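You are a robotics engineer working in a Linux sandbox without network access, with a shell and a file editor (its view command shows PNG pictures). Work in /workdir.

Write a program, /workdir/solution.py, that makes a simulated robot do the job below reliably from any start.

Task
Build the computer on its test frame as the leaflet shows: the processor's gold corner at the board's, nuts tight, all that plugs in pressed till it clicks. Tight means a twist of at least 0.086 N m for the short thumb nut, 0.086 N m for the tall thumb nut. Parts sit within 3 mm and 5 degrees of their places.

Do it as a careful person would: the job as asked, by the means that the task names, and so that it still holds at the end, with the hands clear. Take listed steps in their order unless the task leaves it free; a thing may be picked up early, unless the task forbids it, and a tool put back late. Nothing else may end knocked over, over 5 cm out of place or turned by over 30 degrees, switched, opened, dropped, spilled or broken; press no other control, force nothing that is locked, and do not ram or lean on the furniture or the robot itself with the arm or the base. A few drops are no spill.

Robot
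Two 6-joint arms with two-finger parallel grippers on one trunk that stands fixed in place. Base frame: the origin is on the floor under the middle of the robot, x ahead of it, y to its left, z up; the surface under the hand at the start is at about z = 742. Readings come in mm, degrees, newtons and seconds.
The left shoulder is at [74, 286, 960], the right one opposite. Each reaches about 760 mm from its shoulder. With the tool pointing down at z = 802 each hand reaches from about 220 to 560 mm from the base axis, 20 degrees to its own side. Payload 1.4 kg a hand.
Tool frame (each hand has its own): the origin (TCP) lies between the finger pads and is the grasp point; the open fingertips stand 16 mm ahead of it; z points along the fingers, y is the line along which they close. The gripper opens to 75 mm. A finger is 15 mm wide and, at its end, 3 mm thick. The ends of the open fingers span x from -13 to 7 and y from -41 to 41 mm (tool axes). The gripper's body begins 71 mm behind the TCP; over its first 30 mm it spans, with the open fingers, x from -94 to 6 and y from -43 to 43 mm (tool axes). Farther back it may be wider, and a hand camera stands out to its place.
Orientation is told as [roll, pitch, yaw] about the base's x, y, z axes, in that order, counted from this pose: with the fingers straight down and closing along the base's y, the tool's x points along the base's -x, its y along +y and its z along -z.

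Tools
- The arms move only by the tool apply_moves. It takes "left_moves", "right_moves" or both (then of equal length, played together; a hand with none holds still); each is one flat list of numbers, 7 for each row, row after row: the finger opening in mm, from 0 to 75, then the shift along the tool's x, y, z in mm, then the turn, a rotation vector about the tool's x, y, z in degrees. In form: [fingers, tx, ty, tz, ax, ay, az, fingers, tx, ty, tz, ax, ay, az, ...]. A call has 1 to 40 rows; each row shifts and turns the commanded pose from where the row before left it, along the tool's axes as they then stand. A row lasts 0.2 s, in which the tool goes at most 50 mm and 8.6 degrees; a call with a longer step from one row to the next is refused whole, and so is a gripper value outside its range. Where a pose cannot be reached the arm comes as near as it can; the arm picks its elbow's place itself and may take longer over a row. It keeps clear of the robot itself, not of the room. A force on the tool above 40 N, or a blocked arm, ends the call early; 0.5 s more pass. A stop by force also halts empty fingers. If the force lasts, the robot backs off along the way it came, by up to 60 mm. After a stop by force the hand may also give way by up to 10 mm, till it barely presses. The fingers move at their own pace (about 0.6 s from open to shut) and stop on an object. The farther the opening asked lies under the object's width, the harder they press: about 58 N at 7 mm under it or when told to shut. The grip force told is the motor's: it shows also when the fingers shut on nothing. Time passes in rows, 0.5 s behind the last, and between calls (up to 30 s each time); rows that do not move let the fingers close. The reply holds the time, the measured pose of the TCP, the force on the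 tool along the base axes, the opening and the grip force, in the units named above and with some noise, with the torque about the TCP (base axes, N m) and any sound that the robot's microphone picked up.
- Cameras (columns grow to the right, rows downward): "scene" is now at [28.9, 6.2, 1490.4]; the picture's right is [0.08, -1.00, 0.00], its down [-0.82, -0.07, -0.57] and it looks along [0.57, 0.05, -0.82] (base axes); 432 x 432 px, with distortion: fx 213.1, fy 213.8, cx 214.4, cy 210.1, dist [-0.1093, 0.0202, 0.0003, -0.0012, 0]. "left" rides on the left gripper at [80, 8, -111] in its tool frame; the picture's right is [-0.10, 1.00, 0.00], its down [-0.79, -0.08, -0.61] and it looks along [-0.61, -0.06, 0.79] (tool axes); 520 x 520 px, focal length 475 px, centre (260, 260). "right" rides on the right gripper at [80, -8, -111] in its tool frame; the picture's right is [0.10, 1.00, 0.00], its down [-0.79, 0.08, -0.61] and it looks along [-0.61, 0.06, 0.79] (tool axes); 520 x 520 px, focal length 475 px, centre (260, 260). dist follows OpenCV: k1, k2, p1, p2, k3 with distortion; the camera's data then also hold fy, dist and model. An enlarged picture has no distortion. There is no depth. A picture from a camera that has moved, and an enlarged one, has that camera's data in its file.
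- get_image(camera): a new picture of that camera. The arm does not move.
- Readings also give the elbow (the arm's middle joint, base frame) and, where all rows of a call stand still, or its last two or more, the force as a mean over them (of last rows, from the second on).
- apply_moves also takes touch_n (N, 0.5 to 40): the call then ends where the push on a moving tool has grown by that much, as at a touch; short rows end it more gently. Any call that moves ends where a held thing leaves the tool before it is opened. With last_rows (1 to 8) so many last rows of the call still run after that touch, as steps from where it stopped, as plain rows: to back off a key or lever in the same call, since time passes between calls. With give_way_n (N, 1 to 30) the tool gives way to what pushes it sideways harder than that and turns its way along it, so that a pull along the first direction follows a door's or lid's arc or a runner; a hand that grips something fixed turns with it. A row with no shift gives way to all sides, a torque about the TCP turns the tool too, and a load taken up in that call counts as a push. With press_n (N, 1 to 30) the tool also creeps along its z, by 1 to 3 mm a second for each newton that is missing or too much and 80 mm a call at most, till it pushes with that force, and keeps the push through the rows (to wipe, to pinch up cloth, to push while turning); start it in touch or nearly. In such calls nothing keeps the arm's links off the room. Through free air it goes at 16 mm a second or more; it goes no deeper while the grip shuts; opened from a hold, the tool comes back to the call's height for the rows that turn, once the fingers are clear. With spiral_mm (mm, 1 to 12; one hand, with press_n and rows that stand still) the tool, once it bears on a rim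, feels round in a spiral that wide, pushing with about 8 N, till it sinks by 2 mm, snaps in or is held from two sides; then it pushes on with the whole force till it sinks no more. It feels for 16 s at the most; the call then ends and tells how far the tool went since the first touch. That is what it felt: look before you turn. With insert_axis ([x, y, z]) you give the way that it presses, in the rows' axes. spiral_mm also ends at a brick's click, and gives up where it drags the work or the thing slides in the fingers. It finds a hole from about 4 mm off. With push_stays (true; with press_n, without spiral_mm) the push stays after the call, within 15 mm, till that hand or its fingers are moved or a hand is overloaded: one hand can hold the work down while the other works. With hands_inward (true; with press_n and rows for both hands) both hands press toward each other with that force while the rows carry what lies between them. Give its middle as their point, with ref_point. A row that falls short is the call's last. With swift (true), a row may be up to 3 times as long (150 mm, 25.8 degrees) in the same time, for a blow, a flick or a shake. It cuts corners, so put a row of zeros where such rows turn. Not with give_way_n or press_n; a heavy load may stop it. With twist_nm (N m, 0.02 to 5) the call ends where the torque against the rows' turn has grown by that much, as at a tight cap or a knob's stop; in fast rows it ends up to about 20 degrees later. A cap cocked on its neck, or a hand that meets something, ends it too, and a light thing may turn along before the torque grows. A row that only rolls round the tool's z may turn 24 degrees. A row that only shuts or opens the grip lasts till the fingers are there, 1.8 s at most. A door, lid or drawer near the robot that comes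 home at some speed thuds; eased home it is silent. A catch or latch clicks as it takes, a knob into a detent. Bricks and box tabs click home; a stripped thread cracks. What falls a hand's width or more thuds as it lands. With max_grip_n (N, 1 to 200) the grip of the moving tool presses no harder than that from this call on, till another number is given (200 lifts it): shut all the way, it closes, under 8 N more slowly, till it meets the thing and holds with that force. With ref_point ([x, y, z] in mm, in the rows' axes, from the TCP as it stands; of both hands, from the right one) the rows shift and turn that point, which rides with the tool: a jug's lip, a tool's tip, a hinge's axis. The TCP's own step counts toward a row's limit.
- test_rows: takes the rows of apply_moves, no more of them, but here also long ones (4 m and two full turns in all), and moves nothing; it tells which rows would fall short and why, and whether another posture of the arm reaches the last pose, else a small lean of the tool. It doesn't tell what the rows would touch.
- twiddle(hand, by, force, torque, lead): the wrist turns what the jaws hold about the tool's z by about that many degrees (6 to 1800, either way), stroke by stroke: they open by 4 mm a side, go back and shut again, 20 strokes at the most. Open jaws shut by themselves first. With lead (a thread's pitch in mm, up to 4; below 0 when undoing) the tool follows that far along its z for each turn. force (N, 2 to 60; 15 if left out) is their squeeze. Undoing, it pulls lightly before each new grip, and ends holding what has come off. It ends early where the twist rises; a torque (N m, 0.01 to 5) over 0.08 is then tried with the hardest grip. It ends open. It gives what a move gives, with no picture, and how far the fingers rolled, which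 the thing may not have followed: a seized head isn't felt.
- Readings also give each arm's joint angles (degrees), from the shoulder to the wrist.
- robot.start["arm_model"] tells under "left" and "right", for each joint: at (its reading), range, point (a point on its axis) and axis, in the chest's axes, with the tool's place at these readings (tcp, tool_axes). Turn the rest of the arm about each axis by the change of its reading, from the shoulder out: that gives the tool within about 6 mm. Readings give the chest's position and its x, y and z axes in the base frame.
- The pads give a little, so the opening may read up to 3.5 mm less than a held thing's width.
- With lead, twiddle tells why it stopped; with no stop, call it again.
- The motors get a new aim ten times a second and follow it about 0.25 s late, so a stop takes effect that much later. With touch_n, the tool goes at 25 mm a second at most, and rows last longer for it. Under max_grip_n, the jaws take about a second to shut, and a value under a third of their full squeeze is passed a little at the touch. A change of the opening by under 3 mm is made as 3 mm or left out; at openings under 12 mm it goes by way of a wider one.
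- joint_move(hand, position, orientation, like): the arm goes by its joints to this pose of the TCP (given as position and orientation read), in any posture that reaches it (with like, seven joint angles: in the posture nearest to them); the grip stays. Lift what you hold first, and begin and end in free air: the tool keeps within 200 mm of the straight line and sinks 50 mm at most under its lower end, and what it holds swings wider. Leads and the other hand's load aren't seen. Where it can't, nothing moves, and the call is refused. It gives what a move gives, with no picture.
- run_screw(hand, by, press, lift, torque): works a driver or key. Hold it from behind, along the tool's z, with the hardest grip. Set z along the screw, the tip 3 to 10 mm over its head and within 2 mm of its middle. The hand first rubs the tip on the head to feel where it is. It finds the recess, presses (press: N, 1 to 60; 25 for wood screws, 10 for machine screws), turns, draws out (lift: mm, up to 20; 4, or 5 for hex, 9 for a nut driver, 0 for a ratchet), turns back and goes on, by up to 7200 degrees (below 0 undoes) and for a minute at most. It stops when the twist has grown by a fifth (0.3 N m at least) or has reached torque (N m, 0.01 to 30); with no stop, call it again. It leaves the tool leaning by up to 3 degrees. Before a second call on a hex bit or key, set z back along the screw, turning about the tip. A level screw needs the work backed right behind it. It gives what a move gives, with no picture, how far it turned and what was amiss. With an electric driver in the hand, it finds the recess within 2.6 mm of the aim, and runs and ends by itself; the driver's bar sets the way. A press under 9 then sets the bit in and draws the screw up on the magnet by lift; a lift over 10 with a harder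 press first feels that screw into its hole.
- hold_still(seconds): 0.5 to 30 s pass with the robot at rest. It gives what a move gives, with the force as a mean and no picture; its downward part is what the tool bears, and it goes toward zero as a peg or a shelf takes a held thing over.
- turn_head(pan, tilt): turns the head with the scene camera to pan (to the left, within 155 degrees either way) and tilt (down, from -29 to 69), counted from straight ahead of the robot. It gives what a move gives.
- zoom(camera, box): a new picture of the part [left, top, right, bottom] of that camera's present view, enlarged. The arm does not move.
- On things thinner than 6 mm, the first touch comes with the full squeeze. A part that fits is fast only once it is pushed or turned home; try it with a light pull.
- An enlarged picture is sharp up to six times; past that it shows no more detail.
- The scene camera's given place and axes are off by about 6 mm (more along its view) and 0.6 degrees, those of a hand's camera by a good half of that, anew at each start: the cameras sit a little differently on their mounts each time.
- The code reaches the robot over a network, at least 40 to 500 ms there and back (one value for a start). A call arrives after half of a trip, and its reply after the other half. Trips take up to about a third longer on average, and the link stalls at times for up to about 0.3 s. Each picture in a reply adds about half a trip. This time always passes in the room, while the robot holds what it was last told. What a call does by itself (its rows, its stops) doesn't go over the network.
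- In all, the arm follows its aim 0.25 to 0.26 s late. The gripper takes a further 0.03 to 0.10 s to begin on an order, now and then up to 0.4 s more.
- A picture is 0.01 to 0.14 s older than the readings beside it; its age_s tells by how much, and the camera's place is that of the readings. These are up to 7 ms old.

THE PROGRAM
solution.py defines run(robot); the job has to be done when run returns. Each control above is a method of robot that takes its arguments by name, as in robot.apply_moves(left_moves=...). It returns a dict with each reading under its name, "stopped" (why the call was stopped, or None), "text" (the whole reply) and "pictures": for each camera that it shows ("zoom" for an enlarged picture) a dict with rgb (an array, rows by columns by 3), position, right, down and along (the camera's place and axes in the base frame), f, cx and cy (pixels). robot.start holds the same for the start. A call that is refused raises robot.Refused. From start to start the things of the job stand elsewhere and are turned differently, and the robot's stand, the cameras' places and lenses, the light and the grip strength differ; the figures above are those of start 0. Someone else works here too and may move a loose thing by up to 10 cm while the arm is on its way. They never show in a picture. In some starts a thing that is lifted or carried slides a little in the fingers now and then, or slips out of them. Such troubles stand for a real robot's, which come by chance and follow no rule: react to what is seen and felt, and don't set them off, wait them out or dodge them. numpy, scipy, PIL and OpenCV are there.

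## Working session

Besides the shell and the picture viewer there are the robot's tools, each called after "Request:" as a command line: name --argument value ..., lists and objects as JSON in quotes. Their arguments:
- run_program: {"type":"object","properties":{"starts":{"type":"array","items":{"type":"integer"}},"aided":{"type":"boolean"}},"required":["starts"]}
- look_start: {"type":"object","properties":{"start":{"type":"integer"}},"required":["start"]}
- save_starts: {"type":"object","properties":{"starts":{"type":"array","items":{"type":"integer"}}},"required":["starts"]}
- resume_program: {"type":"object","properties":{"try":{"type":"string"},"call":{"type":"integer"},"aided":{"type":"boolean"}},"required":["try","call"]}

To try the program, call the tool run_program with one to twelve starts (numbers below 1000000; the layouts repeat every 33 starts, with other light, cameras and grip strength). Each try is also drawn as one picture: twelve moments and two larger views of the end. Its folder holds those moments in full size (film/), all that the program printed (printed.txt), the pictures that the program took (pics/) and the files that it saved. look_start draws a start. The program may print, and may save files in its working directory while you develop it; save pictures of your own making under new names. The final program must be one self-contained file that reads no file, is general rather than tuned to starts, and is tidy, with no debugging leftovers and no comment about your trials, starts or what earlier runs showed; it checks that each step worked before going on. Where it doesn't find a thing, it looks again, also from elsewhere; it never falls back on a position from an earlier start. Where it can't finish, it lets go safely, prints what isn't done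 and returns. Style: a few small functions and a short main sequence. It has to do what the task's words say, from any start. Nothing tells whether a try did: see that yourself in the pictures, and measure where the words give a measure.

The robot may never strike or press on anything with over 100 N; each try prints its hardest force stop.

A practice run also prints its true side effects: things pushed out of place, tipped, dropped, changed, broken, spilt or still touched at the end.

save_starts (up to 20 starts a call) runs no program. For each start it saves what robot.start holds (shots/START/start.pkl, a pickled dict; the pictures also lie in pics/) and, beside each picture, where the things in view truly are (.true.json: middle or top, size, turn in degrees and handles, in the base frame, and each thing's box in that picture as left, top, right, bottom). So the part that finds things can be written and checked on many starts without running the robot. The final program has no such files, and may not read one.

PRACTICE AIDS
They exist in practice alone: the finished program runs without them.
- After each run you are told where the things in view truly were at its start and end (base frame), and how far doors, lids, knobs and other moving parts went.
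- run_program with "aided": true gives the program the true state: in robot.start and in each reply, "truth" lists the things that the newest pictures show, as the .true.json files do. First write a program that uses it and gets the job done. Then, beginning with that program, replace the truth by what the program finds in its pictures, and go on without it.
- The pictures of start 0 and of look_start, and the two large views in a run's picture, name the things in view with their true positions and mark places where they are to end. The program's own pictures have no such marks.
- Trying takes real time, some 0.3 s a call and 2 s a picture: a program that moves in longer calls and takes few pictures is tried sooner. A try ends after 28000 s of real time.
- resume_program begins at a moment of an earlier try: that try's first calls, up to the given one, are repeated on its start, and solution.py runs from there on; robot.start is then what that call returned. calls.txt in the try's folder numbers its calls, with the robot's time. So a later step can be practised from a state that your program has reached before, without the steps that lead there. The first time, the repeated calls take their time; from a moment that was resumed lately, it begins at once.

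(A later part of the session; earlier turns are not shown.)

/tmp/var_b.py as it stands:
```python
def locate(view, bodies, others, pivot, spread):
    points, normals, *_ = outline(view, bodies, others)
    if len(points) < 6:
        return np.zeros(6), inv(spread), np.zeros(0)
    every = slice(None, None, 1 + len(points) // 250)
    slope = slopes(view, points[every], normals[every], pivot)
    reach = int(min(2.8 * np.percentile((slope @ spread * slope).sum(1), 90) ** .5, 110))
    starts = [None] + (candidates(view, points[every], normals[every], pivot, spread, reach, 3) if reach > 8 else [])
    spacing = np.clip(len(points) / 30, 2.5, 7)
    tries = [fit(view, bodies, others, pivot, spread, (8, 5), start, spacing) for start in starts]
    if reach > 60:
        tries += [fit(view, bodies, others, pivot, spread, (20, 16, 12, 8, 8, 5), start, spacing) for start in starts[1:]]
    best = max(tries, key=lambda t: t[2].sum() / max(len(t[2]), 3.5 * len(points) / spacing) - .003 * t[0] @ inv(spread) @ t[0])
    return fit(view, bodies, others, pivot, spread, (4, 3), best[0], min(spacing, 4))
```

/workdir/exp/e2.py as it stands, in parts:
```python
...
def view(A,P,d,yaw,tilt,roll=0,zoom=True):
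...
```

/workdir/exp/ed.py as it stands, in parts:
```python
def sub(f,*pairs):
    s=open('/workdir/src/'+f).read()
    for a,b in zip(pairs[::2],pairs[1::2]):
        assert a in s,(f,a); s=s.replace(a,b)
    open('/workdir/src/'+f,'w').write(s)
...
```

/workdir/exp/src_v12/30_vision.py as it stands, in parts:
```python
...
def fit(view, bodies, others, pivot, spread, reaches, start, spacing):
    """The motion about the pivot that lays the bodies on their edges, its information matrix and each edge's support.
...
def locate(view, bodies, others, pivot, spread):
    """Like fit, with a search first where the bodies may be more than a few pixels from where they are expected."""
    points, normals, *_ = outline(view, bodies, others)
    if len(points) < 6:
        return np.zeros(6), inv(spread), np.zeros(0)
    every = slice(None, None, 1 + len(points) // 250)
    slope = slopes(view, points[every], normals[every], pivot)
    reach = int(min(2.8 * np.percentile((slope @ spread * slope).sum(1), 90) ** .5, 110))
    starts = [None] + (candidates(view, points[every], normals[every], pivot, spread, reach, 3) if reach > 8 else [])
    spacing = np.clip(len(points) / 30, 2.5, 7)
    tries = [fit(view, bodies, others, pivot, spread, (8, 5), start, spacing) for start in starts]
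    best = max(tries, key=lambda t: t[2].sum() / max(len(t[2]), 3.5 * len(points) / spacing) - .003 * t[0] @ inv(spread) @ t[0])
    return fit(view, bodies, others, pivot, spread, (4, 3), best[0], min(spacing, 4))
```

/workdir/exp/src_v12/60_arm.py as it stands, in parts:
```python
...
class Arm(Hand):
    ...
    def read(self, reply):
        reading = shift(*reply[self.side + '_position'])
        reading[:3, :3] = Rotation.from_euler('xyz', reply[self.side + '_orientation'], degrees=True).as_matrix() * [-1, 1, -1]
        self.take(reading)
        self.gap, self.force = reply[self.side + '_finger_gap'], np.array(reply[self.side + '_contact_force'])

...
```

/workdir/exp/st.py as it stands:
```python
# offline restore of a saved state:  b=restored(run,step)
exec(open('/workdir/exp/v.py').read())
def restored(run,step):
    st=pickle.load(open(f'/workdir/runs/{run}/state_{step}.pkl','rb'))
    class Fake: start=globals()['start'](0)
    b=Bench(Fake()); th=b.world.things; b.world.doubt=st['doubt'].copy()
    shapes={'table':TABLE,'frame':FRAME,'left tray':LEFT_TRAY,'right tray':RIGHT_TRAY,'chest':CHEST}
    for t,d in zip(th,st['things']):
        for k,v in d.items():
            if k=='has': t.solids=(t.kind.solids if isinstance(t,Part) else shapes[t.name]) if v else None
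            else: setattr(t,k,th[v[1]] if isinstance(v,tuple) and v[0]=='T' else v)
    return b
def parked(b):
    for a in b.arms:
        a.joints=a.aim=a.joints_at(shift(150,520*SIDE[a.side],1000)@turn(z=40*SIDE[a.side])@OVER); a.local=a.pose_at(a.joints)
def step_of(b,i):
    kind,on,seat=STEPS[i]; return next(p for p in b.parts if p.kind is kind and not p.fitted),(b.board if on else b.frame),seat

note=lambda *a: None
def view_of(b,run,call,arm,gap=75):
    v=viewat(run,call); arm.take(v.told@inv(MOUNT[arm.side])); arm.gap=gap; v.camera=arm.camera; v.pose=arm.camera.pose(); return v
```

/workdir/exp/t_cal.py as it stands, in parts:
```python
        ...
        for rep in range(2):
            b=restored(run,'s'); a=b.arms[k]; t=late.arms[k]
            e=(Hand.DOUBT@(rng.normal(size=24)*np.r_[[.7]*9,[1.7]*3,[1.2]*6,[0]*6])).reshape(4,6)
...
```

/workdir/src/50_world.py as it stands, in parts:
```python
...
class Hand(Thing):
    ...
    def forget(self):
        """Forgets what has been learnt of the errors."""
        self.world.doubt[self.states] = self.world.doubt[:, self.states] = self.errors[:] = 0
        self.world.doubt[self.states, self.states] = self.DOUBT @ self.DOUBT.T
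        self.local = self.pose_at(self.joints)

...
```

```bash
cd /workdir; cat src/85_fit.py src/90_main.py; cat exp/r3.py exp/dev.py
```

```text
# ---------------------------------------------------------------- fitting parts

def offset(part, parent, seat):
    """How far a part is beside its seat, and how far the points of its underside are above their places there."""
    pose = inv(parent.pose()) @ part.pose()
    return (pose - seat)[:2, 3], (apply(pose, part.kind.sole) - apply(seat, part.kind.sole))[:, 2]


def sits(part, parent, seat):
    """Whether a part that does not plug in has gone down over its posts or into its socket; a nut, as far as its thread."""
    beside, above = offset(part, parent, seat)
    if part.kind in NUTS:
        return norm(beside) < 2.5 and above.max() < part.kind.entry - max(.5, norm(beside) - .3)
    return norm(beside) < 2.5 and above.max() < min(part.kind.entry - 1, 3)


def press(bench, part, parent, seat):
    """Presses a held part down; one that plugs in, harder and harder until it clicks or goes astray."""
    arm, clicks, start = part.holder(), bench.clicks, part.place()
    goal = shift(z=-offset(part, parent, seat)[1].mean()) @ arm.pose()
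    for force in range(6, 32, 5) if part.kind.clicks else [5]:
        able = arm.push(goal, -force * Z, start)
        note('  pressed', force, part.place() - start, arm.force)
        if bench.clicks > clicks or not able or norm((part.place() - start)[:2]) > 3 + force / 10 + part.kind.entry / 5:
            break
    if part.kind.clicks and bench.clicks <= clicks:
        arm.push(arm.pose(), -Z, start)
        part.unsettle()


def insert(bench, part, parent, seat):
    """Dips a held part into its seat until it goes in, and presses it home. Gives the arms that watch."""
    arm, entry, clicks, grasp = part.holder(), part.kind.entry, bench.clicks, part.local
    aside, rim, astray = np.zeros(2), 0, False

    def tool(height):
        return parent.pose() @ shift(*aside, entry + height) @ seat @ inv(part.local)

    def watch():
        seen = bench.clicks > clicks or bench.examine(watchers, part, parent, seat)
        note('  off', step_to(seat, inv(parent.pose()) @ part.pose()))
        return seen

    def home():
        return bench.clicks > clicks if part.kind.clicks else sits(part, parent, seat)

    arm.other().park()
    arm.travel(tool(20))
    bench.look(arm)
    watchers = post_watcher(bench, part, tool(4) @ part.local)
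    if not watch() and len(watchers) > 1:
        part.stray = True
        raise Trouble(f'the {part.name} is not seen in the hand')
    for attempt in range(9):
        if norm(turn_of(inv(grasp) @ part.local)) > 15:
            raise Trouble(f'the {part.name} has turned in the fingers')
        if astray:
            arm.lift(14 + max(entry - offset(part, parent, seat)[1].min(), 0))
        if astray or attempt % 3 == 0:
            arm.glide(tool(5 + rim))
            watch()
            arm.reach(tool(3 + rim), 2.5)
        arm.land([tool(3 + rim)] * 2 + [tool(-1.5)], 3, part.place())
        note('  pecked', step_to(seat, inv(parent.pose()) @ part.pose()), aside)
        part.loosen((.2, .1, .3, .2, .7, .2), arm.pose(), arm.place())
        parent.loosen((.2, .2, 0, 0, 0, .05))
        watch()
        beside, above = offset(part, parent, seat)
        rim, astray = np.clip(above.mean() - entry, 0, 6), norm(beside) > (4 if above.min() < entry - 1 else 7)
        if not home() and part.kind not in NUTS and norm(beside) < 3.5 and above.mean() < entry + (.7 + attempt if norm(beside) < 1.3 else -1.5):
            press(bench, part, parent, seat)
            watch()
            beside, above = offset(part, parent, seat)
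            astray = norm(beside) > 4
            if part.kind.clicks and not home() and not astray and above.max() < entry - 2 and off_centre(arm.pose(), part.pose()) > 25:
                let_go(bench, part, parent)
                raise Trouble(f'the {part.name} has to be pressed nearer to its middle')
        if home():
            return watchers
        spiral = apply(turn(z=137.5 * (attempt + 9 * bench.attempt)), (.3 + .1 * attempt) * X)[:2]
        aside = (aside - .45 * beside.clip(-4, 4) + spiral).clip(-2.5, 2.5)
    raise Trouble(f'the {part.name} did not go into its seat')


def fit_part(bench, part, parent, seat):
    """Puts a part on its seat and makes sure that it is there."""
    if part.stray:
        find(bench, part)
    if part.kind.clicks or part.holder() or not sits(part, parent, seat):
        seat = bring(bench, part, parent, seat)
        watchers = insert(bench, part, parent, seat)
        part.fitted, clicks = part.kind.clicks, bench.clicks
        let_go(bench, part, parent)
        if part.kind.clicks:
            part.fitted = bench.clicks >= clicks
        else:
            views = bench.examine(watchers, part, parent, seat)
            note('  seated', step_to(seat, part.local))
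            part.fitted = bool(views) and sits(part, parent, seat) and not part.turn_round(views)
        if not part.fitted:
            part.stray = True
            raise Trouble(f'the {part.name} does not sit')
    part.fitted = True


def strokes_for(bench, part, pose):
    """An arm, its opening and its tool's poses, against the nut's seat, through the best stroke that turns the nut clockwise."""
    heights, head, found = bench.heights(part, *bench.arms), shift(z=part.kind.points[:, 2].max() - 2.5), []
    for arm, pitch, opening in itertools.product(bench.arms, (-14, 0, -25, -32), (30, 24)):
        tools = np.array([head @ turn(z=-a) @ turn(y=pitch) @ OVER @ shift(z=4 - TIP) for a in np.arange(0, 360, 7.2)])
        cost = reach_cost(arm, pose @ tools, heights, [opening]) + abs(pitch + 14) / 50 + (30 - opening) / 10
        for count, first in itertools.product(range(7, 32, 2), range(len(tools))):
            chosen = (first + np.arange(count)) % len(tools)
            found.append((cost[chosen].max() + 60 / count, arm, opening, tools[chosen]))
    cost, *best = min(found, key=lambda f: f[0])
    note('  tighten', cost, best[0].side, best[1], len(best[2]), 180 - tilt_of(best[2][0]))
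    if not np.isfinite(cost):
        raise Trouble(f'no hand can turn the {part.name}')
    return best


def stroke(part, arm, opening, poses, test):
    """Turns a nut through one stroke and goes back. With test, tells whether it resisted a twist above the one asked for."""
    def turn_through(way, **options):
        return arm.follow(arm.led(way) + lead(arm.side, way, -2 * Z, part.place()), **options)

    arm.reach(poses[0], 2)
    arm.grip(0, 45)
    if not 12 < arm.gap < 18:
        part.fitted, part.stray = False, True
        raise Trouble(f'the fingers missed the {part.name}')
    way = arm.joints_at(poses)
    resisted = test and bool(turn_through(way[1:4], expected='torque grew', twist_nm=.1)['stopped'])
    way = way[:9:2] if resisted else way[::2]
    turn_through(way[1 + test:], swift=True)
    note('  stroke', test, resisted, step_to(arm.pose_at(way[-1]), arm.pose()), arm.gap)
    arm.opening = opening
    arm.move(way[::-1], [arm.aim], swift=True, max_grip_n=200)
    return resisted


def tighten(bench, part, parent, seat):
    """Turns a nut down on its post until it is so tight that the fingers slip on it and it twice resists the test."""
    arm, opening, tools = strokes_for(bench, part, parent.pose() @ seat)
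    arm.other().park()
    arm.opening, resisted = opening, 0
    for go, height in ((arm.travel, 30), (arm.glide, 16)):
        go(shift(z=height) @ parent.pose() @ seat @ tools[0])
        bench.look(arm)
    for count, turned in enumerate(np.arange(0, 6000, 7.2 * (len(tools) - 1))):
        if count % 4 == 3:
            bench.look(arm)
        resisted = resisted + 1 if stroke(part, arm, opening, parent.pose() @ seat @ tools, bool(turned > 1700)) else 0
        if resisted == 2:
            return arm.lift(40)
    part.fitted, part.stray = False, True
    raise Trouble(f'the {part.name} does not get tight')


# ---------------------------------------------------------------- the job

TRIES = 8


def mount(bench, part, parent, seat):
    """One step of the leaflet."""
    if not part.fitted:
        fit_part(bench, part, parent, seat)
    part.settle(parent, seat, (.5, .5, .2, .05, .05, .25))
    if part.kind in NUTS:
        tighten(bench, part, parent, seat)


def check_supply(bench):
    """Nothing holds the power supply in its seat: looks at it again, and puts it back if it has been knocked."""
    part = next(part for part in bench.parts if part.kind is SUPPLY)
    arm, poses = viewpoints(bench, bench.arms, part.middle(), 1, 330)
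    for pose in poses * part.fitted:
        arm.other().park()
        look_from(arm, pose)
        part.loosen((1, 1, 1, 2, 2, 1))
        part.fitted = bool(bench.examine([arm], part, bench.frame, SUPPLY_SEAT)) and sits(part, bench.frame, SUPPLY_SEAT)
        part.stray = not part.fitted
        note('  supply', part.fitted, step_to(SUPPLY_SEAT, part.local))
    mount(bench, part, bench.frame, SUPPLY_SEAT)


def recover(bench):
    """After some trouble, gets both hands clear, with what they still hold, and looks over the table."""
    for arm in bench.arms:
        if not arm.load:
            arm.release()
    for arm in bench.arms:
        if arm.place()[2] < 900 or arm.adrift:
            arm.lift(40)
    afresh = bench.attempt % 3 == 0
    if afresh or not any(arm.load for arm in bench.arms):
        survey(bench)
    calibrate(bench, [arm for arm in bench.arms if not arm.load and (arm.misses or afresh)])
    for arm in bench.arms:
        if arm.load and (arm.load.stray or afresh):
            arm.load.stray = False
            put_aside(bench, arm.load)


def persist(action, bench, *arguments):
    """Does something, and tries again after any trouble."""
    for bench.attempt in range(TRIES):
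        try:
            if bench.attempt:
                recover(bench)
            return action(bench, *arguments)
        except Exception as trouble:
            note('TROUBLE', trouble if isinstance(trouble, Trouble) else traceback.format_exc()[-600:].replace('\n', ' '))
            if bench.attempt == TRIES - 1:
                raise


def stand_down(bench):
    """Sets down what a hand still holds and takes both hands away."""
    for arm in bench.arms:
        if arm.load:
            put_aside(bench, arm.load)
    for arm in bench.arms:
        arm.park()


def run(robot):
    bench, steps = Bench(robot), list(STEPS)
    try:
        bench.face_table()
        persist(survey, bench)
        persist(calibrate, bench, bench.arms)
        persist(bring_frame_near, bench)
        while steps:
            kind, on_board, seat = steps[0]
            part = next(part for part in bench.parts if part.kind is kind and not part.fitted)
            persist(mount, bench, part, bench.board if on_board else bench.frame, seat)
            steps.pop(0)
        persist(check_supply, bench)
    except Exception as trouble:
        print(f'Stopped: {trouble}. Not fitted:', ', '.join(kind.name for kind, _, _ in steps))
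            recover(bench)
        persist(stand_down, bench)
TRIES=5
def run(robot):
    try:
        if STATE: bench=restore_state(robot,STATE); first=int(TAG)
        else:
            bench=Bench(robot); bench.face_table(); persist(survey,bench); save_state(bench,'s'); first=0; persist(calibrate,bench,bench.arms)
            persist(bring_frame_near,bench)
        for i,(kind,on_board,seat) in list(enumerate(STEPS))[first:globals().get('LAST',99)]:
            note('STEP',i,kind.name); save_state(bench,str(i))
            part=next(p for p in bench.parts if p.kind is kind and not p.fitted)
            try: persist(mount,bench,part,bench.board if on_board else bench.frame,seat)
            except Exception as e:
                note('FAILED',i,e); print(i,str(e)[:70])
                if i==0: break
                with contextlib.suppress(Exception): recover(bench); stand_down(bench)
                for arm in bench.arms:
                    if arm.load: arm.load.put(None,arm.load.pose(),(1,)*6); arm.load.solids=None; arm.release()
                part.fitted=True
            finish()
        note("STEP",20,"check"); persist(check_supply,bench); persist(stand_down,bench); note('STEP',20,'end')
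    except Exception:
        print(traceback.format_exc()[-400:])
    finish()


# ================= development shim (not part of the final program)
import pickle, time, traceback, base64, zlib, io, sys
np.set_printoptions(precision=1, suppress=True, linewidth=250)
class DEV: calls=0; seen=[]; trace=open('trace.txt','w'); now=0; truth={}; bench=None
def note(*a):
    print('%d t%.0f'%(DEV.calls,DEV.now),*[round(x,2) if isinstance(x,float) else x for x in a],file=DEV.trace,flush=True)
_call=Bench.call
def _logged(self,name,**k):
    DEV.calls+=1; r=_call(self,name,**k); DEV.now=r.get('time_s',DEV.now)
    if 'left_position' in r:
        extra=[l for l in r['text'].split('\n') if l and not l.startswith(('time_s','left_','right_','chest','head'))]
        arms=[a for a in self.arms if a.side+'_moves' in k or k.get('hand')==a.side]
        note('   .',name[:5],*['%s n%d p%s F%s g%.1f d%s'%(a.side[0],len(k.get(a.side+'_moves',[]))//7,a.place(),a.force,a.gap,a.aim-a.joints) if 0 else '%s n%d p%s F%s g%.1f'%(a.side[0],len(k.get(a.side+'_moves',[]))//7,a.place(),a.force,a.gap) for a in arms],*extra)
    for t in r.get('truth') or []: DEV.truth.setdefault(t['name'],[]).append((DEV.calls,t))
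    return r
Bench.call=_logged
_picture=Bench.picture
def _pic(self,*a,**k):
    v=_picture(self,*a,**k); v.call=DEV.calls; return v
Bench.picture=_pic
_observe=World.observe
def _obs(self,thing,*views,**k):
    camera=views[0].camera; before=inv(camera.pose())@thing.pose(); t=time.time(); s=_observe(self,thing,*views,**k)
    note('   ~',getattr(views[0],'call',0),thing.name,*['-' if a is None else '%.2f%s'%(m,'' if a else '!') for a,m in zip(s,self.merits)],step_to(camera.pose()@before,thing.pose()),'%.1fs'%(time.time()-t))
    for v,a,m in zip(views,s,self.merits):
        DEV.seen.append(dict(call=getattr(v,'call',0),name=thing.name,support=a and m,camera=v.camera.pose(),poses=[(t.name,t.pose()) for t in self.things if t.solids],hands=[(t.pose(),t.gap) for t in self.things if isinstance(t,Hand)],pose=thing.pose()))
    return s
World.observe=_obs
def save_state(bench,tag):
    th=bench.world.things; ix={id(t):i for i,t in enumerate(th)}
    st=dict(calls=DEV.calls,doubt=bench.world.doubt,lenses={n:{k:v for k,v in l.items() if k!='rgb'} for n,l in bench.lenses.items()},
        things=[{k:(('T',ix[id(v)]) if isinstance(v,Thing) else v) for k,v in vars(t).items() if k not in('world','bench','kind','solids','states')}|{'has':bool(t.solids)} for t in th],
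        extra={k:v for k,v in vars(bench).items() if isinstance(v,(int,float,str,bool))})
    pickle.dump(st,open('state_%s.pkl'%tag,'wb')); note('STATE',tag)
def restore_state(robot,st):
    robot.start.setdefault('pictures',{}); bench=Bench(robot); th=bench.world.things; bench.lenses=st['lenses']; bench.world.doubt=st['doubt'].copy(); DEV.calls=st['calls']; vars(bench).update(st['extra'])
    shapes={'table':TABLE,'frame':FRAME,'left tray':LEFT_TRAY,'right tray':RIGHT_TRAY,'chest':CHEST}
    for t,d in zip(th,st['things']):
        for k,v in d.items():
            if k=='has': t.solids=(t.kind.solids if isinstance(t,Part) else shapes[t.name]) if v else None
            else: setattr(t,k,th[v[1]] if isinstance(v,tuple) and v[0]=='T' else v)
    return bench
def finish():
    pickle.dump(dict(seen=DEV.seen,truth=DEV.truth),open('seen.pkl','wb'))
```

```bash
cd /workdir; python - <<'E'
s=open('exp/t_cal.py').read()
s=s.replace("b=restored(run,'s'); a=b.arms[k]; t=late.arms[k]","b=restored(run,'s'); a=b.arms[k]; t=late.arms[k]; a.forget()")
open('exp/t_cal.py','w').write(s)
s=open('/tmp/var_b.py').read().replace("if reach > 60:","if reach > 60 and len(points) > 150 and view.f < 600:")
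open('/tmp/var_e.py','w').write(s)
E
(timeout 560 python exp/t_cal.py a > /tmp/a.txt 2>&1 &) ; timeout 560 python exp/t_cal.py e > /tmp/e.txt 2>&1; sleep 5; cat /tmp/a.txt /tmp/e.txt
```

```text
038_start73 1 6mm 3.7deg -> 7.1 0.7 .55,.47,.43,.65 .57,.58,.51 .57,.52
038_start82 0 25mm 6.8deg -> 10.2 0.5 .35,.21 .41,.35 .33,.39,.40
038_start82 0 20mm 10.2deg -> 11.9 0.6 .47,.40 .49,.48 .33,.42,.43
038_start82 1 12mm 6.8deg -> 10.8 0.3 .38,.43,.43 .54,.38,.45,.43 .57,.41
038_start82 1 27mm 11.0deg -> 10.1 0.1 .18,.12,.27 .44,.41,.43 .62,.38
a 27 32 66.5989305973053
038_start73 1 6mm 3.7deg -> 7.1 0.7 .55,.47,.43,.65 .57,.58,.51 .57,.52
038_start82 0 25mm 6.8deg -> 6.0 0.8 .52,.36 .47,.35 .42,.44,.49
038_start82 0 20mm 10.2deg -> 11.5 0.4 .43,.37 .48,.47 .32,.40,.42
038_start82 1 12mm 6.8deg -> 10.7 0.3 .39,.43,.43 .54,.38,.45,.43 .59,.41
038_start82 1 27mm 11.0deg -> 9.7 0.1 .30,.15,.14 .50,.30,.40,.44 .60,.39
e 28 32 73.52170395851135
```

```bash
cd /workdir; python - <<'E'
exec(open('exp/ed.py').read())
sub('30_vision.py',"""    tries = [fit(view, bodies, others, pivot, spread, (8, 5), start, spacing) for start in starts]
""","""    tries = [fit(view, bodies, others, pivot, spread, (8, 5), start, spacing) for start in starts]
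    if reach > 60 and len(points) > 150 and view.f < 600:
        tries += [fit(view, bodies, others, pivot, spread, (20, 16, 12, 8, 8, 5), start, spacing) for start in starts[1:]]
""")
E
cat exp/fk.sh; cat src/60_arm.py; cat src/75_plan.py
```

```text
# fk.sh starts... : dry runs on two cores
export OMP_NUM_THREADS=1 OPENBLAS_NUM_THREADS=1; cd /workdir
printf '%s\n' "$@" | xargs -P2 -I{} sh -c 'timeout 1500 python exp/t_fake.py {} > /tmp/fk{}.txt 2>&1'
for s in "$@"; do tail -n 4 /tmp/fk$s.txt | cut -c1-${W:-1100} | grep .; done


# ---------------------------------------------------------------- moving the arms

class Trouble(Exception):
    """A step did not go as planned."""


class Arm(Hand):
    """A hand that can be moved. Its aim, the commanded joints, has to lead the joints by a bias, by their drag and for its load."""

    def __init__(self, bench, side):
        super().__init__(bench.world, side)
        self.bench, self.load, self.opening, self.checks, self.misses, self.adrift = bench, None, 75., 0, 0, False
        self.read(bench.robot.start)
        self.aim, self.bias, self.drag, self.vague = self.joints, np.zeros(6), np.zeros(6), 9.

    def read(self, reply):
        reading = shift(*reply[self.side + '_position'])
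        reading[:3, :3] = Rotation.from_euler('xyz', reply[self.side + '_orientation'], degrees=True).as_matrix() * [-1, 1, -1]
        self.take(reading)
        self.gap, self.force = reply[self.side + '_finger_gap'], np.array(reply[self.side + '_contact_force'])

    def other(self):
        return next(arm for arm in self.bench.arms if arm is not self)

    def tip(self):
        return apply(self.pose(), TIP * Z)

    def dots(self):
        """Points on the gripper and on its load."""
        if not self.load:
            return np.concatenate(hand_dots(self.opening))
        return np.concatenate([*hand_dots(self.gap), apply(self.load.local, self.load.kind.dots)])

    def steps(self, aims, pace=1.):
        """The aims with enough between them that each is one row from the one before."""
        found, last = [], self.aim
        for aim in np.clip(aims, RANGES[:, 0] + 1, RANGES[:, 1] - 1):
            step = jacobian(self.side, last) @ (aim - last) / pace
            count = int(max(norm(step[:3]) / 40, norm(step[3:]) / 8.1, abs(aim - last).max() / 12 / pace)) + 1
            found += list(np.linspace(last, aim, count + 1)[1:])
            last = aim
        return found

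    def rows(self, aims):
        poses = chain(self.side, np.array([self.aim, *aims]))[0]
        return [round(float(v), 4) for step in inv(poses[:-1]) @ poses[1:] for v in (self.opening, *step[:3, 3], *turn_of(step))]

    def follow(self, aims, expected=None, **options):
        return self.bench.play({self: self.steps(aims, 2.5 if options.get('swift') else 1)}, expected, **options)

    def grip(self, opening, force=200):
        self.opening = opening
        self.follow([self.aim], max_grip_n=force)

    def release(self):
        self.load = None
        self.grip(self.opening or opening_for(self.gap + 1))

    def line(self, *poses):
        """The joints along the straight ways from pose to pose."""
        found = [self.pose()]
        for pose in poses:
            start, step = found[-1], step_to(found[-1], pose)
            count = int(max(norm(step[:3]) / 15, norm(step[3:]) / 5)) + 1
            found += [about(start[:3, 3], step * (k + 1) / count) @ start for k in range(count)]
        return self.joints_at(np.array(found[1:]))

    def holding(self, joints):
        """The aim that holds the arm, with its load, at these joints."""
        if not self.load:
            return joints + self.bias
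        middle = apply(chain(self.side, joints)[0] @ self.load.local, self.load.kind.middle)
        return joints + self.bias + lead(self.side, joints, self.load.kind.weight * Z, middle)

    def led(self, way):
        """The aims that bring the joints along a way."""
        aims = []
        for last, joints in zip([self.joints, *way], way):
            self.drag = np.where(abs(joints - last) > .03, DRAG * np.sign(joints - last), self.drag)
            aims.append(self.holding(joints) + self.drag)
        return aims

    def move(self, way, first=(), **options):
        """Leads the joints along a way, after some first aims, and learns the bias from where they stop."""
        start = self.place()
        self.follow([*first, *self.led(way)], **options)
        self.vague += .25 + (norm(self.place() - start) / 70) ** 2
        self.vague /= self.vague + 1
        self.bias = (self.bias + self.vague * (self.aim - self.drag - self.holding(self.joints))).clip(-9, 9)

    def glide(self, *poses):
        self.move(self.line(*poses))

    def reach(self, pose, within, times=3):
        """Glides to a pose, again if the fingertips are not within so many mm of their place."""
        for _ in range(times):
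            if norm(apply(pose, TIP * Z) - self.tip()) > within:
                self.glide(pose)

    def land(self, poses, force, point):
        """Glides through the poses and at the last presses straight down with a force, at a point."""
        aims = self.led(self.line(*poses))
        self.follow(aims + [aims[-1] + lead(self.side, self.joints, -share * force * Z, point) for share in (0, .5, 1)])

    def push(self, pose, force, point):
        """Pushes with a force at a point, as if the hand were to stay in this pose. Tells whether the arm could."""
        aim = self.holding(self.joints_at(pose)) + lead(self.side, self.joints, force, point)
        reply = self.follow(np.linspace(self.aim, aim, 5)[1:], 'out of reach|stopped')
        return not reply['stopped'] and 'out of reach' not in reply['text']

    def lift(self, height):
        """Goes straight up, also with a new load, and there sets the robot's commanded pose anew if it may be off."""
        out = way_out(apply(self.pose(), self.dots()))
        if out[0, 3] > 2:
            self.move(self.line(shift(z=10) @ self.pose(), shift(z=10) @ out @ self.pose()), expected='out of reach')
        goal = shift(z=height) @ self.pose()
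        for _ in range(4):
            self.vague += 9
            self.move(self.line(goal), expected='out of reach')
            if self.place()[2] > goal[2, 3] - max(8, height / 4):
                break
        else:
            raise Trouble(f'the {self.side} hand is caught')
        if self.adrift:
            aim, pose, self.adrift = self.joints, chain(self.side, self.joints)[0], False
            angles = Rotation.from_matrix(pose[:3, :3] * [-1, 1, -1]).as_euler('xyz', degrees=True)
            self.bench.call('joint_move', hand=self.side, position=pose[:3, 3].tolist(), orientation=angles.tolist(),
                            like=np.insert(aim, 2, 0).tolist())
            self.aim, self.bias = aim, self.bias + aim - self.holding(self.joints)

    def route(self, pose):
        """The joints on a way up, over everything and down to a pose."""
        goal, heights = self.joints_at(pose), self.bench.heights(self.load, *self.bench.arms)
        poses = np.array([self.pose_at(q) for q in np.linspace(self.joints, goal, int(abs(goal - self.joints).max() / 3) + 3)])
        room = min(20 + self.load.kind.size / 6, 42) if self.load else 20
        height = poses[:, 2, 3] + np.maximum(room - heights.headroom(poses, self.dots(), 18), 10 - heights.wrist_room(self, poses)).clip(0)
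        poses[:, 2, 3] = np.minimum(np.maximum.accumulate(height), np.maximum.accumulate(height[::-1])[::-1])
        over = self.joints_at(poses)
        over = np.r_[over[:1], over[:-1:2], over[-1:], over[-1:]]
        down = [shift(z=z) @ pose for z in np.arange(0, max(poses[-1, 2, 3] - pose[2, 3], 1), 25)[::-1]]
        return np.clip(np.r_[self.line(poses[0]), over, self.joints_at(np.array(down))], RANGES[:, 0] + 3, RANGES[:, 1] - 3)

    def travel(self, pose):
        if not self.load and self.gap > self.opening + 9:
            self.grip(self.opening)
        self.vague += 2
        self.move(self.route(pose))
        if self.load:
            self.load.loosen((.5, .1, .5, .3, 1, .3), self.pose(), self.place())

    def park(self):
        pose = shift(150, 520 * SIDE[self.side], 1000) @ turn(z=40 * SIDE[self.side]) @ OVER
        if norm(pose[:3, 3] - self.place()) > 40:
            self.travel(pose)


# ---------------------------------------------------------------- choosing how to hold and carry a part

OWN_BODY = Heights([(CHEST, np.eye(4))])
PAD = grid(-4.5, 5, -8.2, TIP, 1.5)[:, [0, 2, 1]]
Hold = collections.namedtuple('Hold', 'arm tool width')  # the tool's pose is in the part's axes
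Way = collections.namedtuple('Way', 'cost holds goal meeting', defaults=(None, None, None))


@functools.cache
def holds(kind):
    """The ways to hold a kind of part: the tool's poses in the part's axes, the widths there and how poor each hold is."""
    found = []
    for point, axis, width in kind.pinches:
        fingers = np.concatenate(hand_dots(width + 1.5)[:2] + (PALM_DOTS,))
        for angle, way, bite in itertools.product(range(0, 360, 5), (1, -1), (-1, 0, 1, 2, 4, 7, 11)):
            along = apply(turn(*axis * angle), np.roll(axis, 1))
            if (kind.ups @ along).min() > -.5 or axis is Z and len(kind.turns) > 4 and angle:
                continue
            pose = shift(*(point - (TIP - bite) * along))
            pose[:3, :3] = np.c_[np.cross(way * axis, along), way * axis, along]
            touch = apply(pose, PAD)[np.all([kind.within(apply(pose, PAD + s * (width / 2 - .8) * Y)) for s in (1, -1)], 0)]
            if len(touch) > 3 and not kind.within(apply(pose, fingers)).any():
                tight = any(kind.within(apply(pose, fingers + off)).any() for off in (4 * X, -4 * X, 2 * Z))
                top = kind.points[:, 2].max()
                shallow = max(touch[:, 2].min() - max(top / 2, top - 35), 0) * (kind.size > 100 and axis is not Z)
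                found.append((pose, width, 10 / len(touch) + 100 / len(touch) ** 2 + abs(bite) / 40 + 2 * tight + shallow / 10
                              + norm((touch.mean(0) - kind.middle)[:2]) / 40))
    return tuple(map(np.array, zip(*found)))


def reach_cost(arm, poses, heights, gaps):
    """The cost of having the tool at each of these poses, and of lifting it from there. The robot refuses an aim too near its chest."""
    cost = 3 * (1 + poses[:, 2, 2]) + np.maximum(*(strain(arm.joints_at(shift(z=z) @ poses)) for z in (0, 50)))
    cost[cost < 6] += (8 - heights.wrist_room(arm, poses[cost < 6])).clip(0) / 4
    cost[cost < 6] += (130 - norm(body_at(poses[cost < 6])[..., :2] - MAST, axis=2).min(1)).clip(0) / 12
    for gap in gaps:
        cost[cost < 6] += heights.squeeze(poses[cost < 6], gap) / len(gaps)
    near = (cost < 6) & (poses[:, 0, 3] < CHEST_FRONT + 160)
    aims, points = chain(arm.side, arm.joints_at(poses[near]) + arm.bias)[0], np.concatenate(hand_dots(max(gaps)))
    cost[near] += sum(price * (OWN_BODY.headroom(aims, points, margin) < 0) for margin, price in ((-2, 6), (5, 1.5)))
    return np.where(cost < 6, cost, np.inf)


def off_centre(tools, seat):
    """How far beside the middle of a seat the fingertips push, with the tool at a pose or at each of many."""
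    return norm((tools @ np.r_[0, 0, TIP - 4, 1] - seat[:, 3])[..., :2], axis=-1)


def fitting_cost(arm, kind, seat, poses, heights):
    """The cost of fitting a part with the tool in each of these poses: for a poor view of its foot and for a poor push."""
    cameras, foot = poses @ arm.camera.local, seat[:3, 3] + (kind.entry + 2) * Z
    sight = unit(foot - cameras[:, :3, 3])
    cost = (1.5 * heights.sight(foot[None], cameras[:, :3, 3])[1] + 1.5 * ((sight * cameras[:, :3, 2]).sum(1) < .9)
            + (.3 - norm(sight[:, :2], axis=1)).clip(0) * kind.middle[2] / 5)
    if not kind.clicks:
        return cost
    joints = arm.joints_at(poses)
    give = lead(arm.side, joints, -27 * Z, foot)
    body = distance_to(CHEST, body_at(chain(arm.side, joints + give)[0])).min(1)
    return (cost + ((abs(give).max(1) - 10).clip(0) / 3) ** 2 + strain(joints + give).clip(max=4) + (8 - body).clip(0, 16) / 4
            + (off_centre(poses, seat) / 20) ** 2)


def options(arm, kind, tools, widths, pose, heights, seated=False):
    """For each hold, the cost of having the part in this pose with it, and the turn of the part that suits it best."""
    poses = pose @ kind.turns[:, None] @ tools
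    askew = abs(poses[..., 2, 1])
    upright, cost = (poses[..., 2, 2] < -.5) & (askew < (.55 if len(kind.turns) > 4 else .75)), np.full(poses.shape[:2], np.inf)
    for width in np.unique(widths):
        chosen = upright & (widths == width)
        cost[chosen] = reach_cost(arm, poses[chosen], heights, (opening_for(width), width)) + 5 * askew[chosen]
    free = np.isfinite(cost)
    if seated and free.any():
        cost[free] += fitting_cost(arm, kind, pose, poses[free], heights)
    elif free.any():
        cost[free] += heights.sight(apply(pose, kind.middle)[None] + 5 * Z, (poses[free] @ arm.camera.local)[:, :3, 3])[1]
    return cost.min(0), kind.turns[cost.argmin(0)]


def clearance(first, first_gap, second, second_gap, every=1):
    """For pairs of tool poses, how far the two grippers are from each other; less for their bodies than for their tips."""
    room = np.inf
    for step, gap, other_gap in ((inv(first) @ second, second_gap, first_gap), (inv(second) @ first, first_gap, second_gap)):
        for points, spare in zip(hand_dots(gap), (0, 3, 10)):
            moved = np.float32(points[::every]) @ np.float32(step[:, :3, :3]).transpose(0, 2, 1) + np.float32(step[:, None, :3, 3])
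            moved[..., 1] = abs(moved[..., 1])
            room = np.minimum(room, np.minimum(distance_to(PALM + WRIST, moved), distance_to(FINGER_BULK, moved - other_gap / 2 * Y)).min(1) - spare)
    return room


def meeting_for(giver, taker, kind, heights):
    """The cost and the part's pose for passing it from one hold to the other."""
    poses = np.tile(np.eye(4), (4000, 1, 1))
    poses[:, :3, :3] = Rotation.random(len(poses), 0).as_matrix()
    poses[:, :3, 3] = np.random.default_rng(0).uniform((340, -60, 880), (440, 60, 950), (len(poses), 3)) - poses[:, :3, :3] @ kind.middle
    cost = (1 - poses[:, 2, 2]) * norm(kind.middle) / 40
    for hold in (giver, taker):
        tools = poses @ hold.tool
        inward = -tools[:, 1, 2] * SIDE[hold.arm.side]
        cost += np.where(inward > .3, 1 - inward + tools[:, 2, 2].clip(0) * 2, np.inf)
        for back in (0, 100):
            cost += strain(hold.arm.joints_at(tools @ shift(z=-back))) / 2
            free = np.flatnonzero(cost < 6)
            drawn = tools[free] @ shift(z=-back)
            cost[free[(heights.headroom(drawn, BODY_DOTS, 18) < 25) | (heights.wrist_room(hold.arm, drawn) < 10)]] = np.inf
    cost += np.where(apart(*((hold.arm.shoulder, poses @ hold.tool) for hold in (giver, taker))) > 140, 0, np.inf)
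    return (cost.min(), poses[cost.argmin()]) if cost.min() < 6 else (np.inf, None)


class Planner:
    """Finds the best way to bring one part to a pose: in one hand, from hand to hand, or by setting it down on the way.

    After trouble, its liking for the holds varies at random, and it tires of the hold that a hand may already have."""
< truncated lines 276-285 >
....r_[self.widths, part.holder().gap + 1]
            self.poor = np.r_[self.poor, 0]

    def options(self, arm, pose):
        key, last = (arm, pose.tobytes()), np.arange(len(self.tools)) == len(holds(self.kind)[0])
        if pose is self.start and self.part.holder():
            return np.where(last & (arm is self.part.holder()), 0, np.inf), np.tile(UP, (len(last), 1, 1))
            cost, turns = options(arm, self.kind, self.tools, self.widths, pose, self.heights, pose is self.seat)
            self.known[key] = cost + self.poor / 2 + last * (pose is self.seat) * 12 * (self.bench.attempt % 2 == 0), turns

    def least(self, pose):
        """The least cost of having the part in this pose."""
        return min(self.options(arm, pose)[0].min() for arm in self.bench.arms)

    def direct(self, start, goal):
        ways = []
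        for arm in self.bench.arms:
            (first, taken), (second, left) = self.options(arm, start), self.options(arm, goal)
            k = (first + second).argmin()
            ways.append(Way(first[k] + second[k], [Hold(arm, taken[k] @ self.tools[k], self.widths[k])], goal @ left[k] @ inv(taken[k])))
        return min(ways, key=lambda way: way.cost)

    def passed(self, start, goal, giver, taker):
        tools, widths, poor, random = self.tools, self.widths, self.poor, np.random.default_rng(0)
        (first, taken), (second, left) = self.options(giver, start), self.options(taker, goal)
        if not np.isfinite(first.min() + second.min()):
            return Way(np.inf)
        a, b = (random.choice(len(tools), 60000, p=np.exp(-c) / np.exp(-c).sum()) for c in (first, second))
        turns = self.kind.turns[random.integers(len(self.kind.turns), size=len(a))]
        mine, yours = taken[a] @ tools[a], turns @ tools[b]
        roomy = ((mine[:, :3, 2] * yours[:, :3, 2]).sum(1) < .6) & (norm((mine - yours) @ (*WRIST_MIDDLE, 1), axis=1) > 145)
        cost = np.where(roomy & (roomy.cumsum() <= 3000), 2 + first[a] + second[b] + (poor[a] + poor[b]) / 2, np.inf)
        for count, every, spare in ((3000, 9, (0, 0)), (700, 3, (0, 11)), (200, 1, (0, 11)), (200, 1, (11, 0))):
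            best = np.argsort(cost)[:count]
            best, before, cost = best[np.isfinite(cost[best])], cost, np.full(len(a), np.inf)
            for gaps in set(zip(widths[a[best]], widths[b[best]])):
                k = best[(widths[a[best]] == gaps[0]) & (widths[b[best]] == gaps[1])]
                room = clearance(mine[k], gaps[0] + spare[0], yours[k], gaps[1] + spare[1], every)
                cost[k] = before[k] + np.where(room > 2, 1.5 / room.clip(2), np.inf)
        ways = [Way(np.inf)]
        for k in np.argsort(cost)[:min(30, np.isfinite(cost).sum())]:
            pair = Hold(giver, mine[k], widths[a[k]]), Hold(taker, yours[k], widths[b[k]])
            more, meeting = meeting_for(*pair, self.kind, self.heights)
            ways.append(Way(cost[k] + more / 2, pair, goal @ left[b[k]] @ inv(turns[k]), meeting))
            if sum(way.meeting is not None for way in ways) == 4:
                break
        return min(ways, key=lambda way: way.cost)

    def leg(self, start, goal, bound=np.inf):
        way = self.direct(start, goal)
        for giver, taker in itertools.permutations(self.bench.arms if self.kind.weight < 3 else (), 2):
            if self.options(giver, start)[0].min() + self.options(taker, goal)[0].min() + 4 < min(way.cost, bound):
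                way = min(way, self.passed(start, goal, giver, taker), key=lambda way: way.cost)
        return way

    def rests(self, kept_free=()):
        """Poses on the mat or a tray in which the part could be set down, with room round it."""
        kind, (x, y, _) = self.kind, self.bench.table.place()
        if kind is BOARD:
            yield from (self.bench.trays[0].pose() @ LEFT_HOMES[0][1] @ turn(z=angle) for angle in (0, 90, 180, 270))
        heights = Heights(self.bench.world.bodies([self.part, *self.bench.arms]) + [
            (block(-160, 160, -116, 116, 0, 9, BLACK), pose) for pose in (self.bench.frame.pose(), *kept_free)])
        places = grid(max(x + 35, 230), x + MAT_DEPTH, y - MAT_WIDTH + 35, y, 8)
        places[:, 2] = heights.at(places)
        places = places[(places[:, 2] - heights.at(places, -min(np.ptp(kind.points[:, :2]) / 2 + 8, 24)) < 1) & (places[:, 2] < TABLE_TOP + 9)]
        far = np.sort([norm((places - arm.shoulder)[:, :2], axis=1) for arm in self.bench.arms], 0)
        for rest in kind.rests:
            for angle in np.arange(0, 360 / len(kind.turns) if abs(rest[2, 2]) > .9 else 360, 45):
                points = apply(turn(z=angle) @ rest, kind.dots) * [1, 1, 0]
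                points = points[np.unique(points // 10, axis=0, return_index=True)[1]]
                cost = (far[0] - 420).clip(0) / 60 + (far[1] - 520).clip(0) / 200 + (300 - places[:, 0]).clip(0) / 60
                for margin, over, price in ((10, 1, np.inf), (18, 8, 1), (35, 15, 1), (60, 30, 1)):
                    cost += np.where(heights.at(places[:, None] + points, margin).max(1) > places[:, 2] + over, price, 0)
                for _ in range(4):
                    if np.isfinite(cost).any():
                        place = places[cost.argmin()]
                        cost[norm(places - place, axis=1) < 80] = np.inf
                        yield shift(*place) @ turn(z=angle) @ rest

    def to_seat(self, fair):
        """The way to the seat or, if that costs more than is fair, maybe to a resting place from which the seat is easily reached."""
        start, seat = self.start, self.seat
        best = self.leg(start, seat)
        if best.cost > fair and self.least(seat) + 5 < best.cost:
            for rest in sorted(self.rests(), key=lambda rest: sum(
                    min(self.direct(*ends).cost, 7 + self.least(rest)) for ends in ((start, rest), (rest, seat))))[:8]:
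                first = self.leg(start, rest, best.cost - 4)
                cost = first.cost + 2 + (self.leg(rest, seat, best.cost - first.cost - 2).cost if first.cost + 4 < best.cost else np.inf)
                best = first._replace(cost=cost) if cost < best.cost else best
        return best

    def to_rest(self, kept_free=()):
        """The way to a resting place."""
        rests = list(self.rests(kept_free))
        best = min((self.direct(self.start, rest) for rest in rests), key=lambda way: way.cost, default=Way(np.inf))
        for rest in rests:
            best = best if np.isfinite(best.cost) else self.leg(self.start, rest)
        if not np.isfinite(best.cost) and self.part.holder():
            best = min((self.righted(rest) for rest in rests), key=lambda way: way.cost, default=best)
        if not np.isfinite(best.cost):
            raise Trouble(f'there is no place for the {self.part.name}')
        return best

    def righted(self, rest):
        """The way to a resting place for a part that hangs askew: when it meets the table, it will pivot in the fingers."""
        angles = np.arange(-90, 91, 10)
        tools = np.array([self.tools[-1] @ about(8 * Z, np.r_[0 * Z, angle * Y]) for angle in angles])
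        cost, turns = options(self.part.holder(), self.kind, tools, self.widths[-1] + 0 * angles, rest, self.heights)
        k = (cost + abs(angles) / 20).argmin()
        return Way(cost[k] + abs(angles[k]) / 20, goal=rest @ turns[k] @ tools[k] @ inv(self.tools[-1]))


def slides(bench, part, heights, random, count=2000, step=6):
    """Ways in which a fingertip may push a part through its middle or drag it by its top, as far as nothing is in the way.

    Gives for each where the fingertip starts, its move, whether it drags, the part's shift and turn, and a cost for where it ends."""
    def spatial(flat, z=0):
        return np.stack([flat.real, flat.imag, z + 0 * flat.real], -1)

    points = random.permutation(apply(part.pose(), part.kind.dots))[:120]
    middle, spokes = part.middle() @ [1, 1j, 0], (points - part.middle()) @ [1, 1j, 0]
    ways, drags = np.exp(2j * np.pi * random.random(count)), random.random(count) < .6
    behind = (Heights(part.bodies()).at(spatial(middle - np.arange(100)[:, None] * ways), 2) < TABLE_TOP).argmax(0)
    grips = np.where(drags, .7 * random.choice(spokes, count), -(behind + random.uniform(4, 10, count)) * ways)
    angles, free, found = np.zeros(count), np.ones(count, bool), []
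    sunk = (heights.at(points, -1) - points[:, 2] - 1).clip(0).sum()
    for length in range(step, 150, step):
        angles = angles + step * (ways * np.conj(grips * np.exp(1j * angles))).imag / (abs(grips) ** 2 + part.kind.size ** 2 / 10)
        shifts = length * ways + grips * (1 - np.exp(1j * angles))
        moved = spatial(middle + shifts[:, None] + spokes * np.exp(1j * angles)[:, None], points[:, 2])
        ground, ends = heights.at(moved, -1), spatial(middle + shifts)
        inside = apply(inv(bench.table.pose()), ends)[:, :2] / (MAT_DEPTH, -MAT_WIDTH)
        free &= ((ground - points[:, 2] - 1).clip(0).sum(1) < sunk + 3) & (abs(inside - .5) < np.maximum(.46, abs(inside[0] - .5))).all(1)
        far = np.min([norm((ends - arm.shoulder)[:, :2], axis=1) for arm in bench.arms], 0)
        cost = (sum(heights.at(moved, margin) > ground.min(1, keepdims=True) + 3 for margin in (5, 12, 25)).mean(1) * 2
                + (far - 430).clip(0) / 50 + (240 - ends[:, 0]).clip(0) / 30 + length / 200 + 25 / length)
        found += [np.c_[spatial(middle + grips), spatial((length + 6 * ~drags) * ways), drags,
                        spatial(shifts), np.degrees(angles)[:, None] * Z, cost][free]]
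    found = np.concatenate(found)
    return [np.split(row, [3, 6, 7, 13]) for row in found[np.argsort(found[:, -1] - random.gumbel(0, .4, len(found)))[:400]]]


def shove_for(bench, part):
    """The arm, the tool's pose, its move and the force with which shut fingertips best shove a part to where it can be taken, and that pose."""
    kind, planner, own, tips, found = part.kind, Planner(bench, part), Heights(part.bodies()), hand_dots(0)[0], []
    heights, pose, middle = planner.heights, part.pose(), part.middle()
    up = pose[:3, :3] @ kind.ups[(kind.ups @ pose[2, :3]).argmax()]
    level = about(middle, np.r_[0 * Z, unit(np.cross(up, Z)) * np.degrees(np.arccos(min(up[2], 1)))]) @ pose
    tools = np.array([turn(z=yaw) @ turn(x=sway) @ turn(y=pitch) @ OVER @ shift(z=-TIP)
                      for yaw in range(0, 360, 30) for sway in (-25, 0, 25) for pitch in (-45, -25, 0, 20)])
    for start, move, drags, step, cost in slides(bench, part, heights, np.random.default_rng(bench.attempt)):
        poses = shift(*start) @ tools
        on_part = own.headroom(poses, tips, 0)
        on_rest = np.min([heights.headroom(shift(*share * move) @ poses, tips, 3) for share in np.linspace(0, 1, 16)], 0)
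        poses[:, 2, 3] -= np.minimum(on_part, on_rest)
        bears = on_part < on_rest - .5 if drags else (on_part > on_rest) & (own.headroom(shift(*14 * unit(move)) @ poses, tips, 0) < -2)
        for arm in bench.arms if bears.any() else ():
            costs = np.max([reach_cost(arm, shift(*share * move + Z) @ poses[bears], heights, [0]) for share in (0, .5, 1)], 0)
            if np.isfinite(costs.min()):
                end = about(middle, step) @ level
                end = shift(z=-heights.headroom(end[None], kind.feet, -1)[0]) @ end
                total = cost[0] / 2 + costs.min() / 2 + min(planner.least(end), 8) + drags[0] * (1 + 8 * norm(up[:2]))
                found.append((total, arm, poses[bears][costs.argmin()], move, 5 if drags else 1, end))
                break
        if len(found) == 25:
            break
    if not found:
        raise Trouble(f'no way is free to take the {part.name}')
    note('shove', min(f[0] for f in found), len(found))
    return min(found, key=lambda f: f[0])[1:]


def swept(bench, part, moves):
    """Whether the frame would touch a part if it were drawn by each of these moves."""
    points = apply(part.pose(), part.kind.dots[::5]) - moves[:, None, None] * np.linspace(.1, 1, 7)[:, None, None]
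    return (abs(apply(inv(bench.frame.pose()), points)[..., :2]) < (162, 118)).all(-1).any((1, 2))


def best_move(bench):
    """How to draw the frame, past the trays, so that the hands reach its seats best."""
    frame, (front, _, _) = bench.frame.pose(), bench.table.place()
    seats = np.array([apply(frame @ BOARD_SEAT if on_board else frame, seat[:3, 3]) for _, on_board, seat in STEPS])
    kinds = [kind for kind, _, _ in STEPS]
    trays = Heights([body for tray in bench.trays for body in tray.bodies()])
    moves = np.r_[[0 * Z], grid(-260, 1, -120, 121, 6)]
    way = apply(frame, dots(FRAME[:1], 10)) + moves[:, None, None] * np.linspace(.2, 1, 5)[:, None, None]
    blocked = ((trays.at(way, 5) > TABLE_TOP).sum((1, 2))
               + 1.5 * sum(swept(bench, part, moves) for part in bench.parts if part.solids and not part.parent))
    moved = seats + moves[:, None]
    left, right = (norm((moved - arm.shoulder)[..., :2], axis=2) for arm in bench.arms)
    awkward = (np.minimum(left, right) - 440).clip(0) ** 2 + 3 * (275 - moved[..., 0]).clip(0) ** 2
    heavy = (left[:, kinds.index(BOARD)] - 490).clip(0) ** 2 + (right[:, kinds.index(SUPPLY)] - 540).clip(0) ** 2
    cost = awkward @ [3 if kind in NUTS else 1 for kind in kinds] / 2000 + heavy / 100 + norm(moves, axis=1) / 200 + moves.any(1) * (3 + 5 * blocked)
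    cost[1:][(way[1:, -1, :, 0].min(1) < front + 3) | (norm(moves[1:], axis=1) < 12)] = np.inf
    return moves[cost.argmin()]


def handles(bench, move):
    """A hold on the frame for each hand, on either side of the line along which it is to move."""
    (tools, widths, _), frame, costs = holds(TEST_FRAME), bench.frame.pose(), []
    heights = Heights(bench.world.bodies([bench.frame, *bench.arms]) + [(FRAME[:1], pose) for pose in (frame, shift(*move) @ frame)])
    for arm in bench.arms:
        aside = apply(frame, tools[:, :3, 3] + TIP * tools[:, :3, 2]) - frame[:3, 3]
        aside = aside @ unit(np.cross(move, Z)) * SIDE[arm.side]
        cost = sum(options(arm, TEST_FRAME, tools, widths, shift(*part * move) @ frame, heights)[0] for part in (0, 1)) + 100 / aside.clip(1)
        depth = tools[:, 2, 3] + TIP * tools[:, 2, 2]
        whim = np.random.default_rng(bench.attempt).random(len(tools)) * bench.attempt
        costs.append(cost + abs(depth - np.where(widths > 12, 12, 7)) / 4 + whim)
    a, b = (np.ravel(k) for k in np.meshgrid(*(np.argsort(cost)[:60] for cost in costs)))
    cost = costs[0][a] + costs[1][b] + np.where(clearance(tools[a], 26, tools[b], 26, 5) > 12, 0, np.inf)
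    cost += (190 - apart(*((arm.shoulder, shift(*move) @ frame @ tools[k]) for arm, k in zip(bench.arms, (a, b))))).clip(0) / 8
    if not np.isfinite(cost.min()):
        raise Trouble('the hands cannot take hold of the frame')
    return [Hold(arm, tools[k[cost.argmin()]], widths[k[cost.argmin()]]) for arm, k in zip(bench.arms, (a, b))]
```

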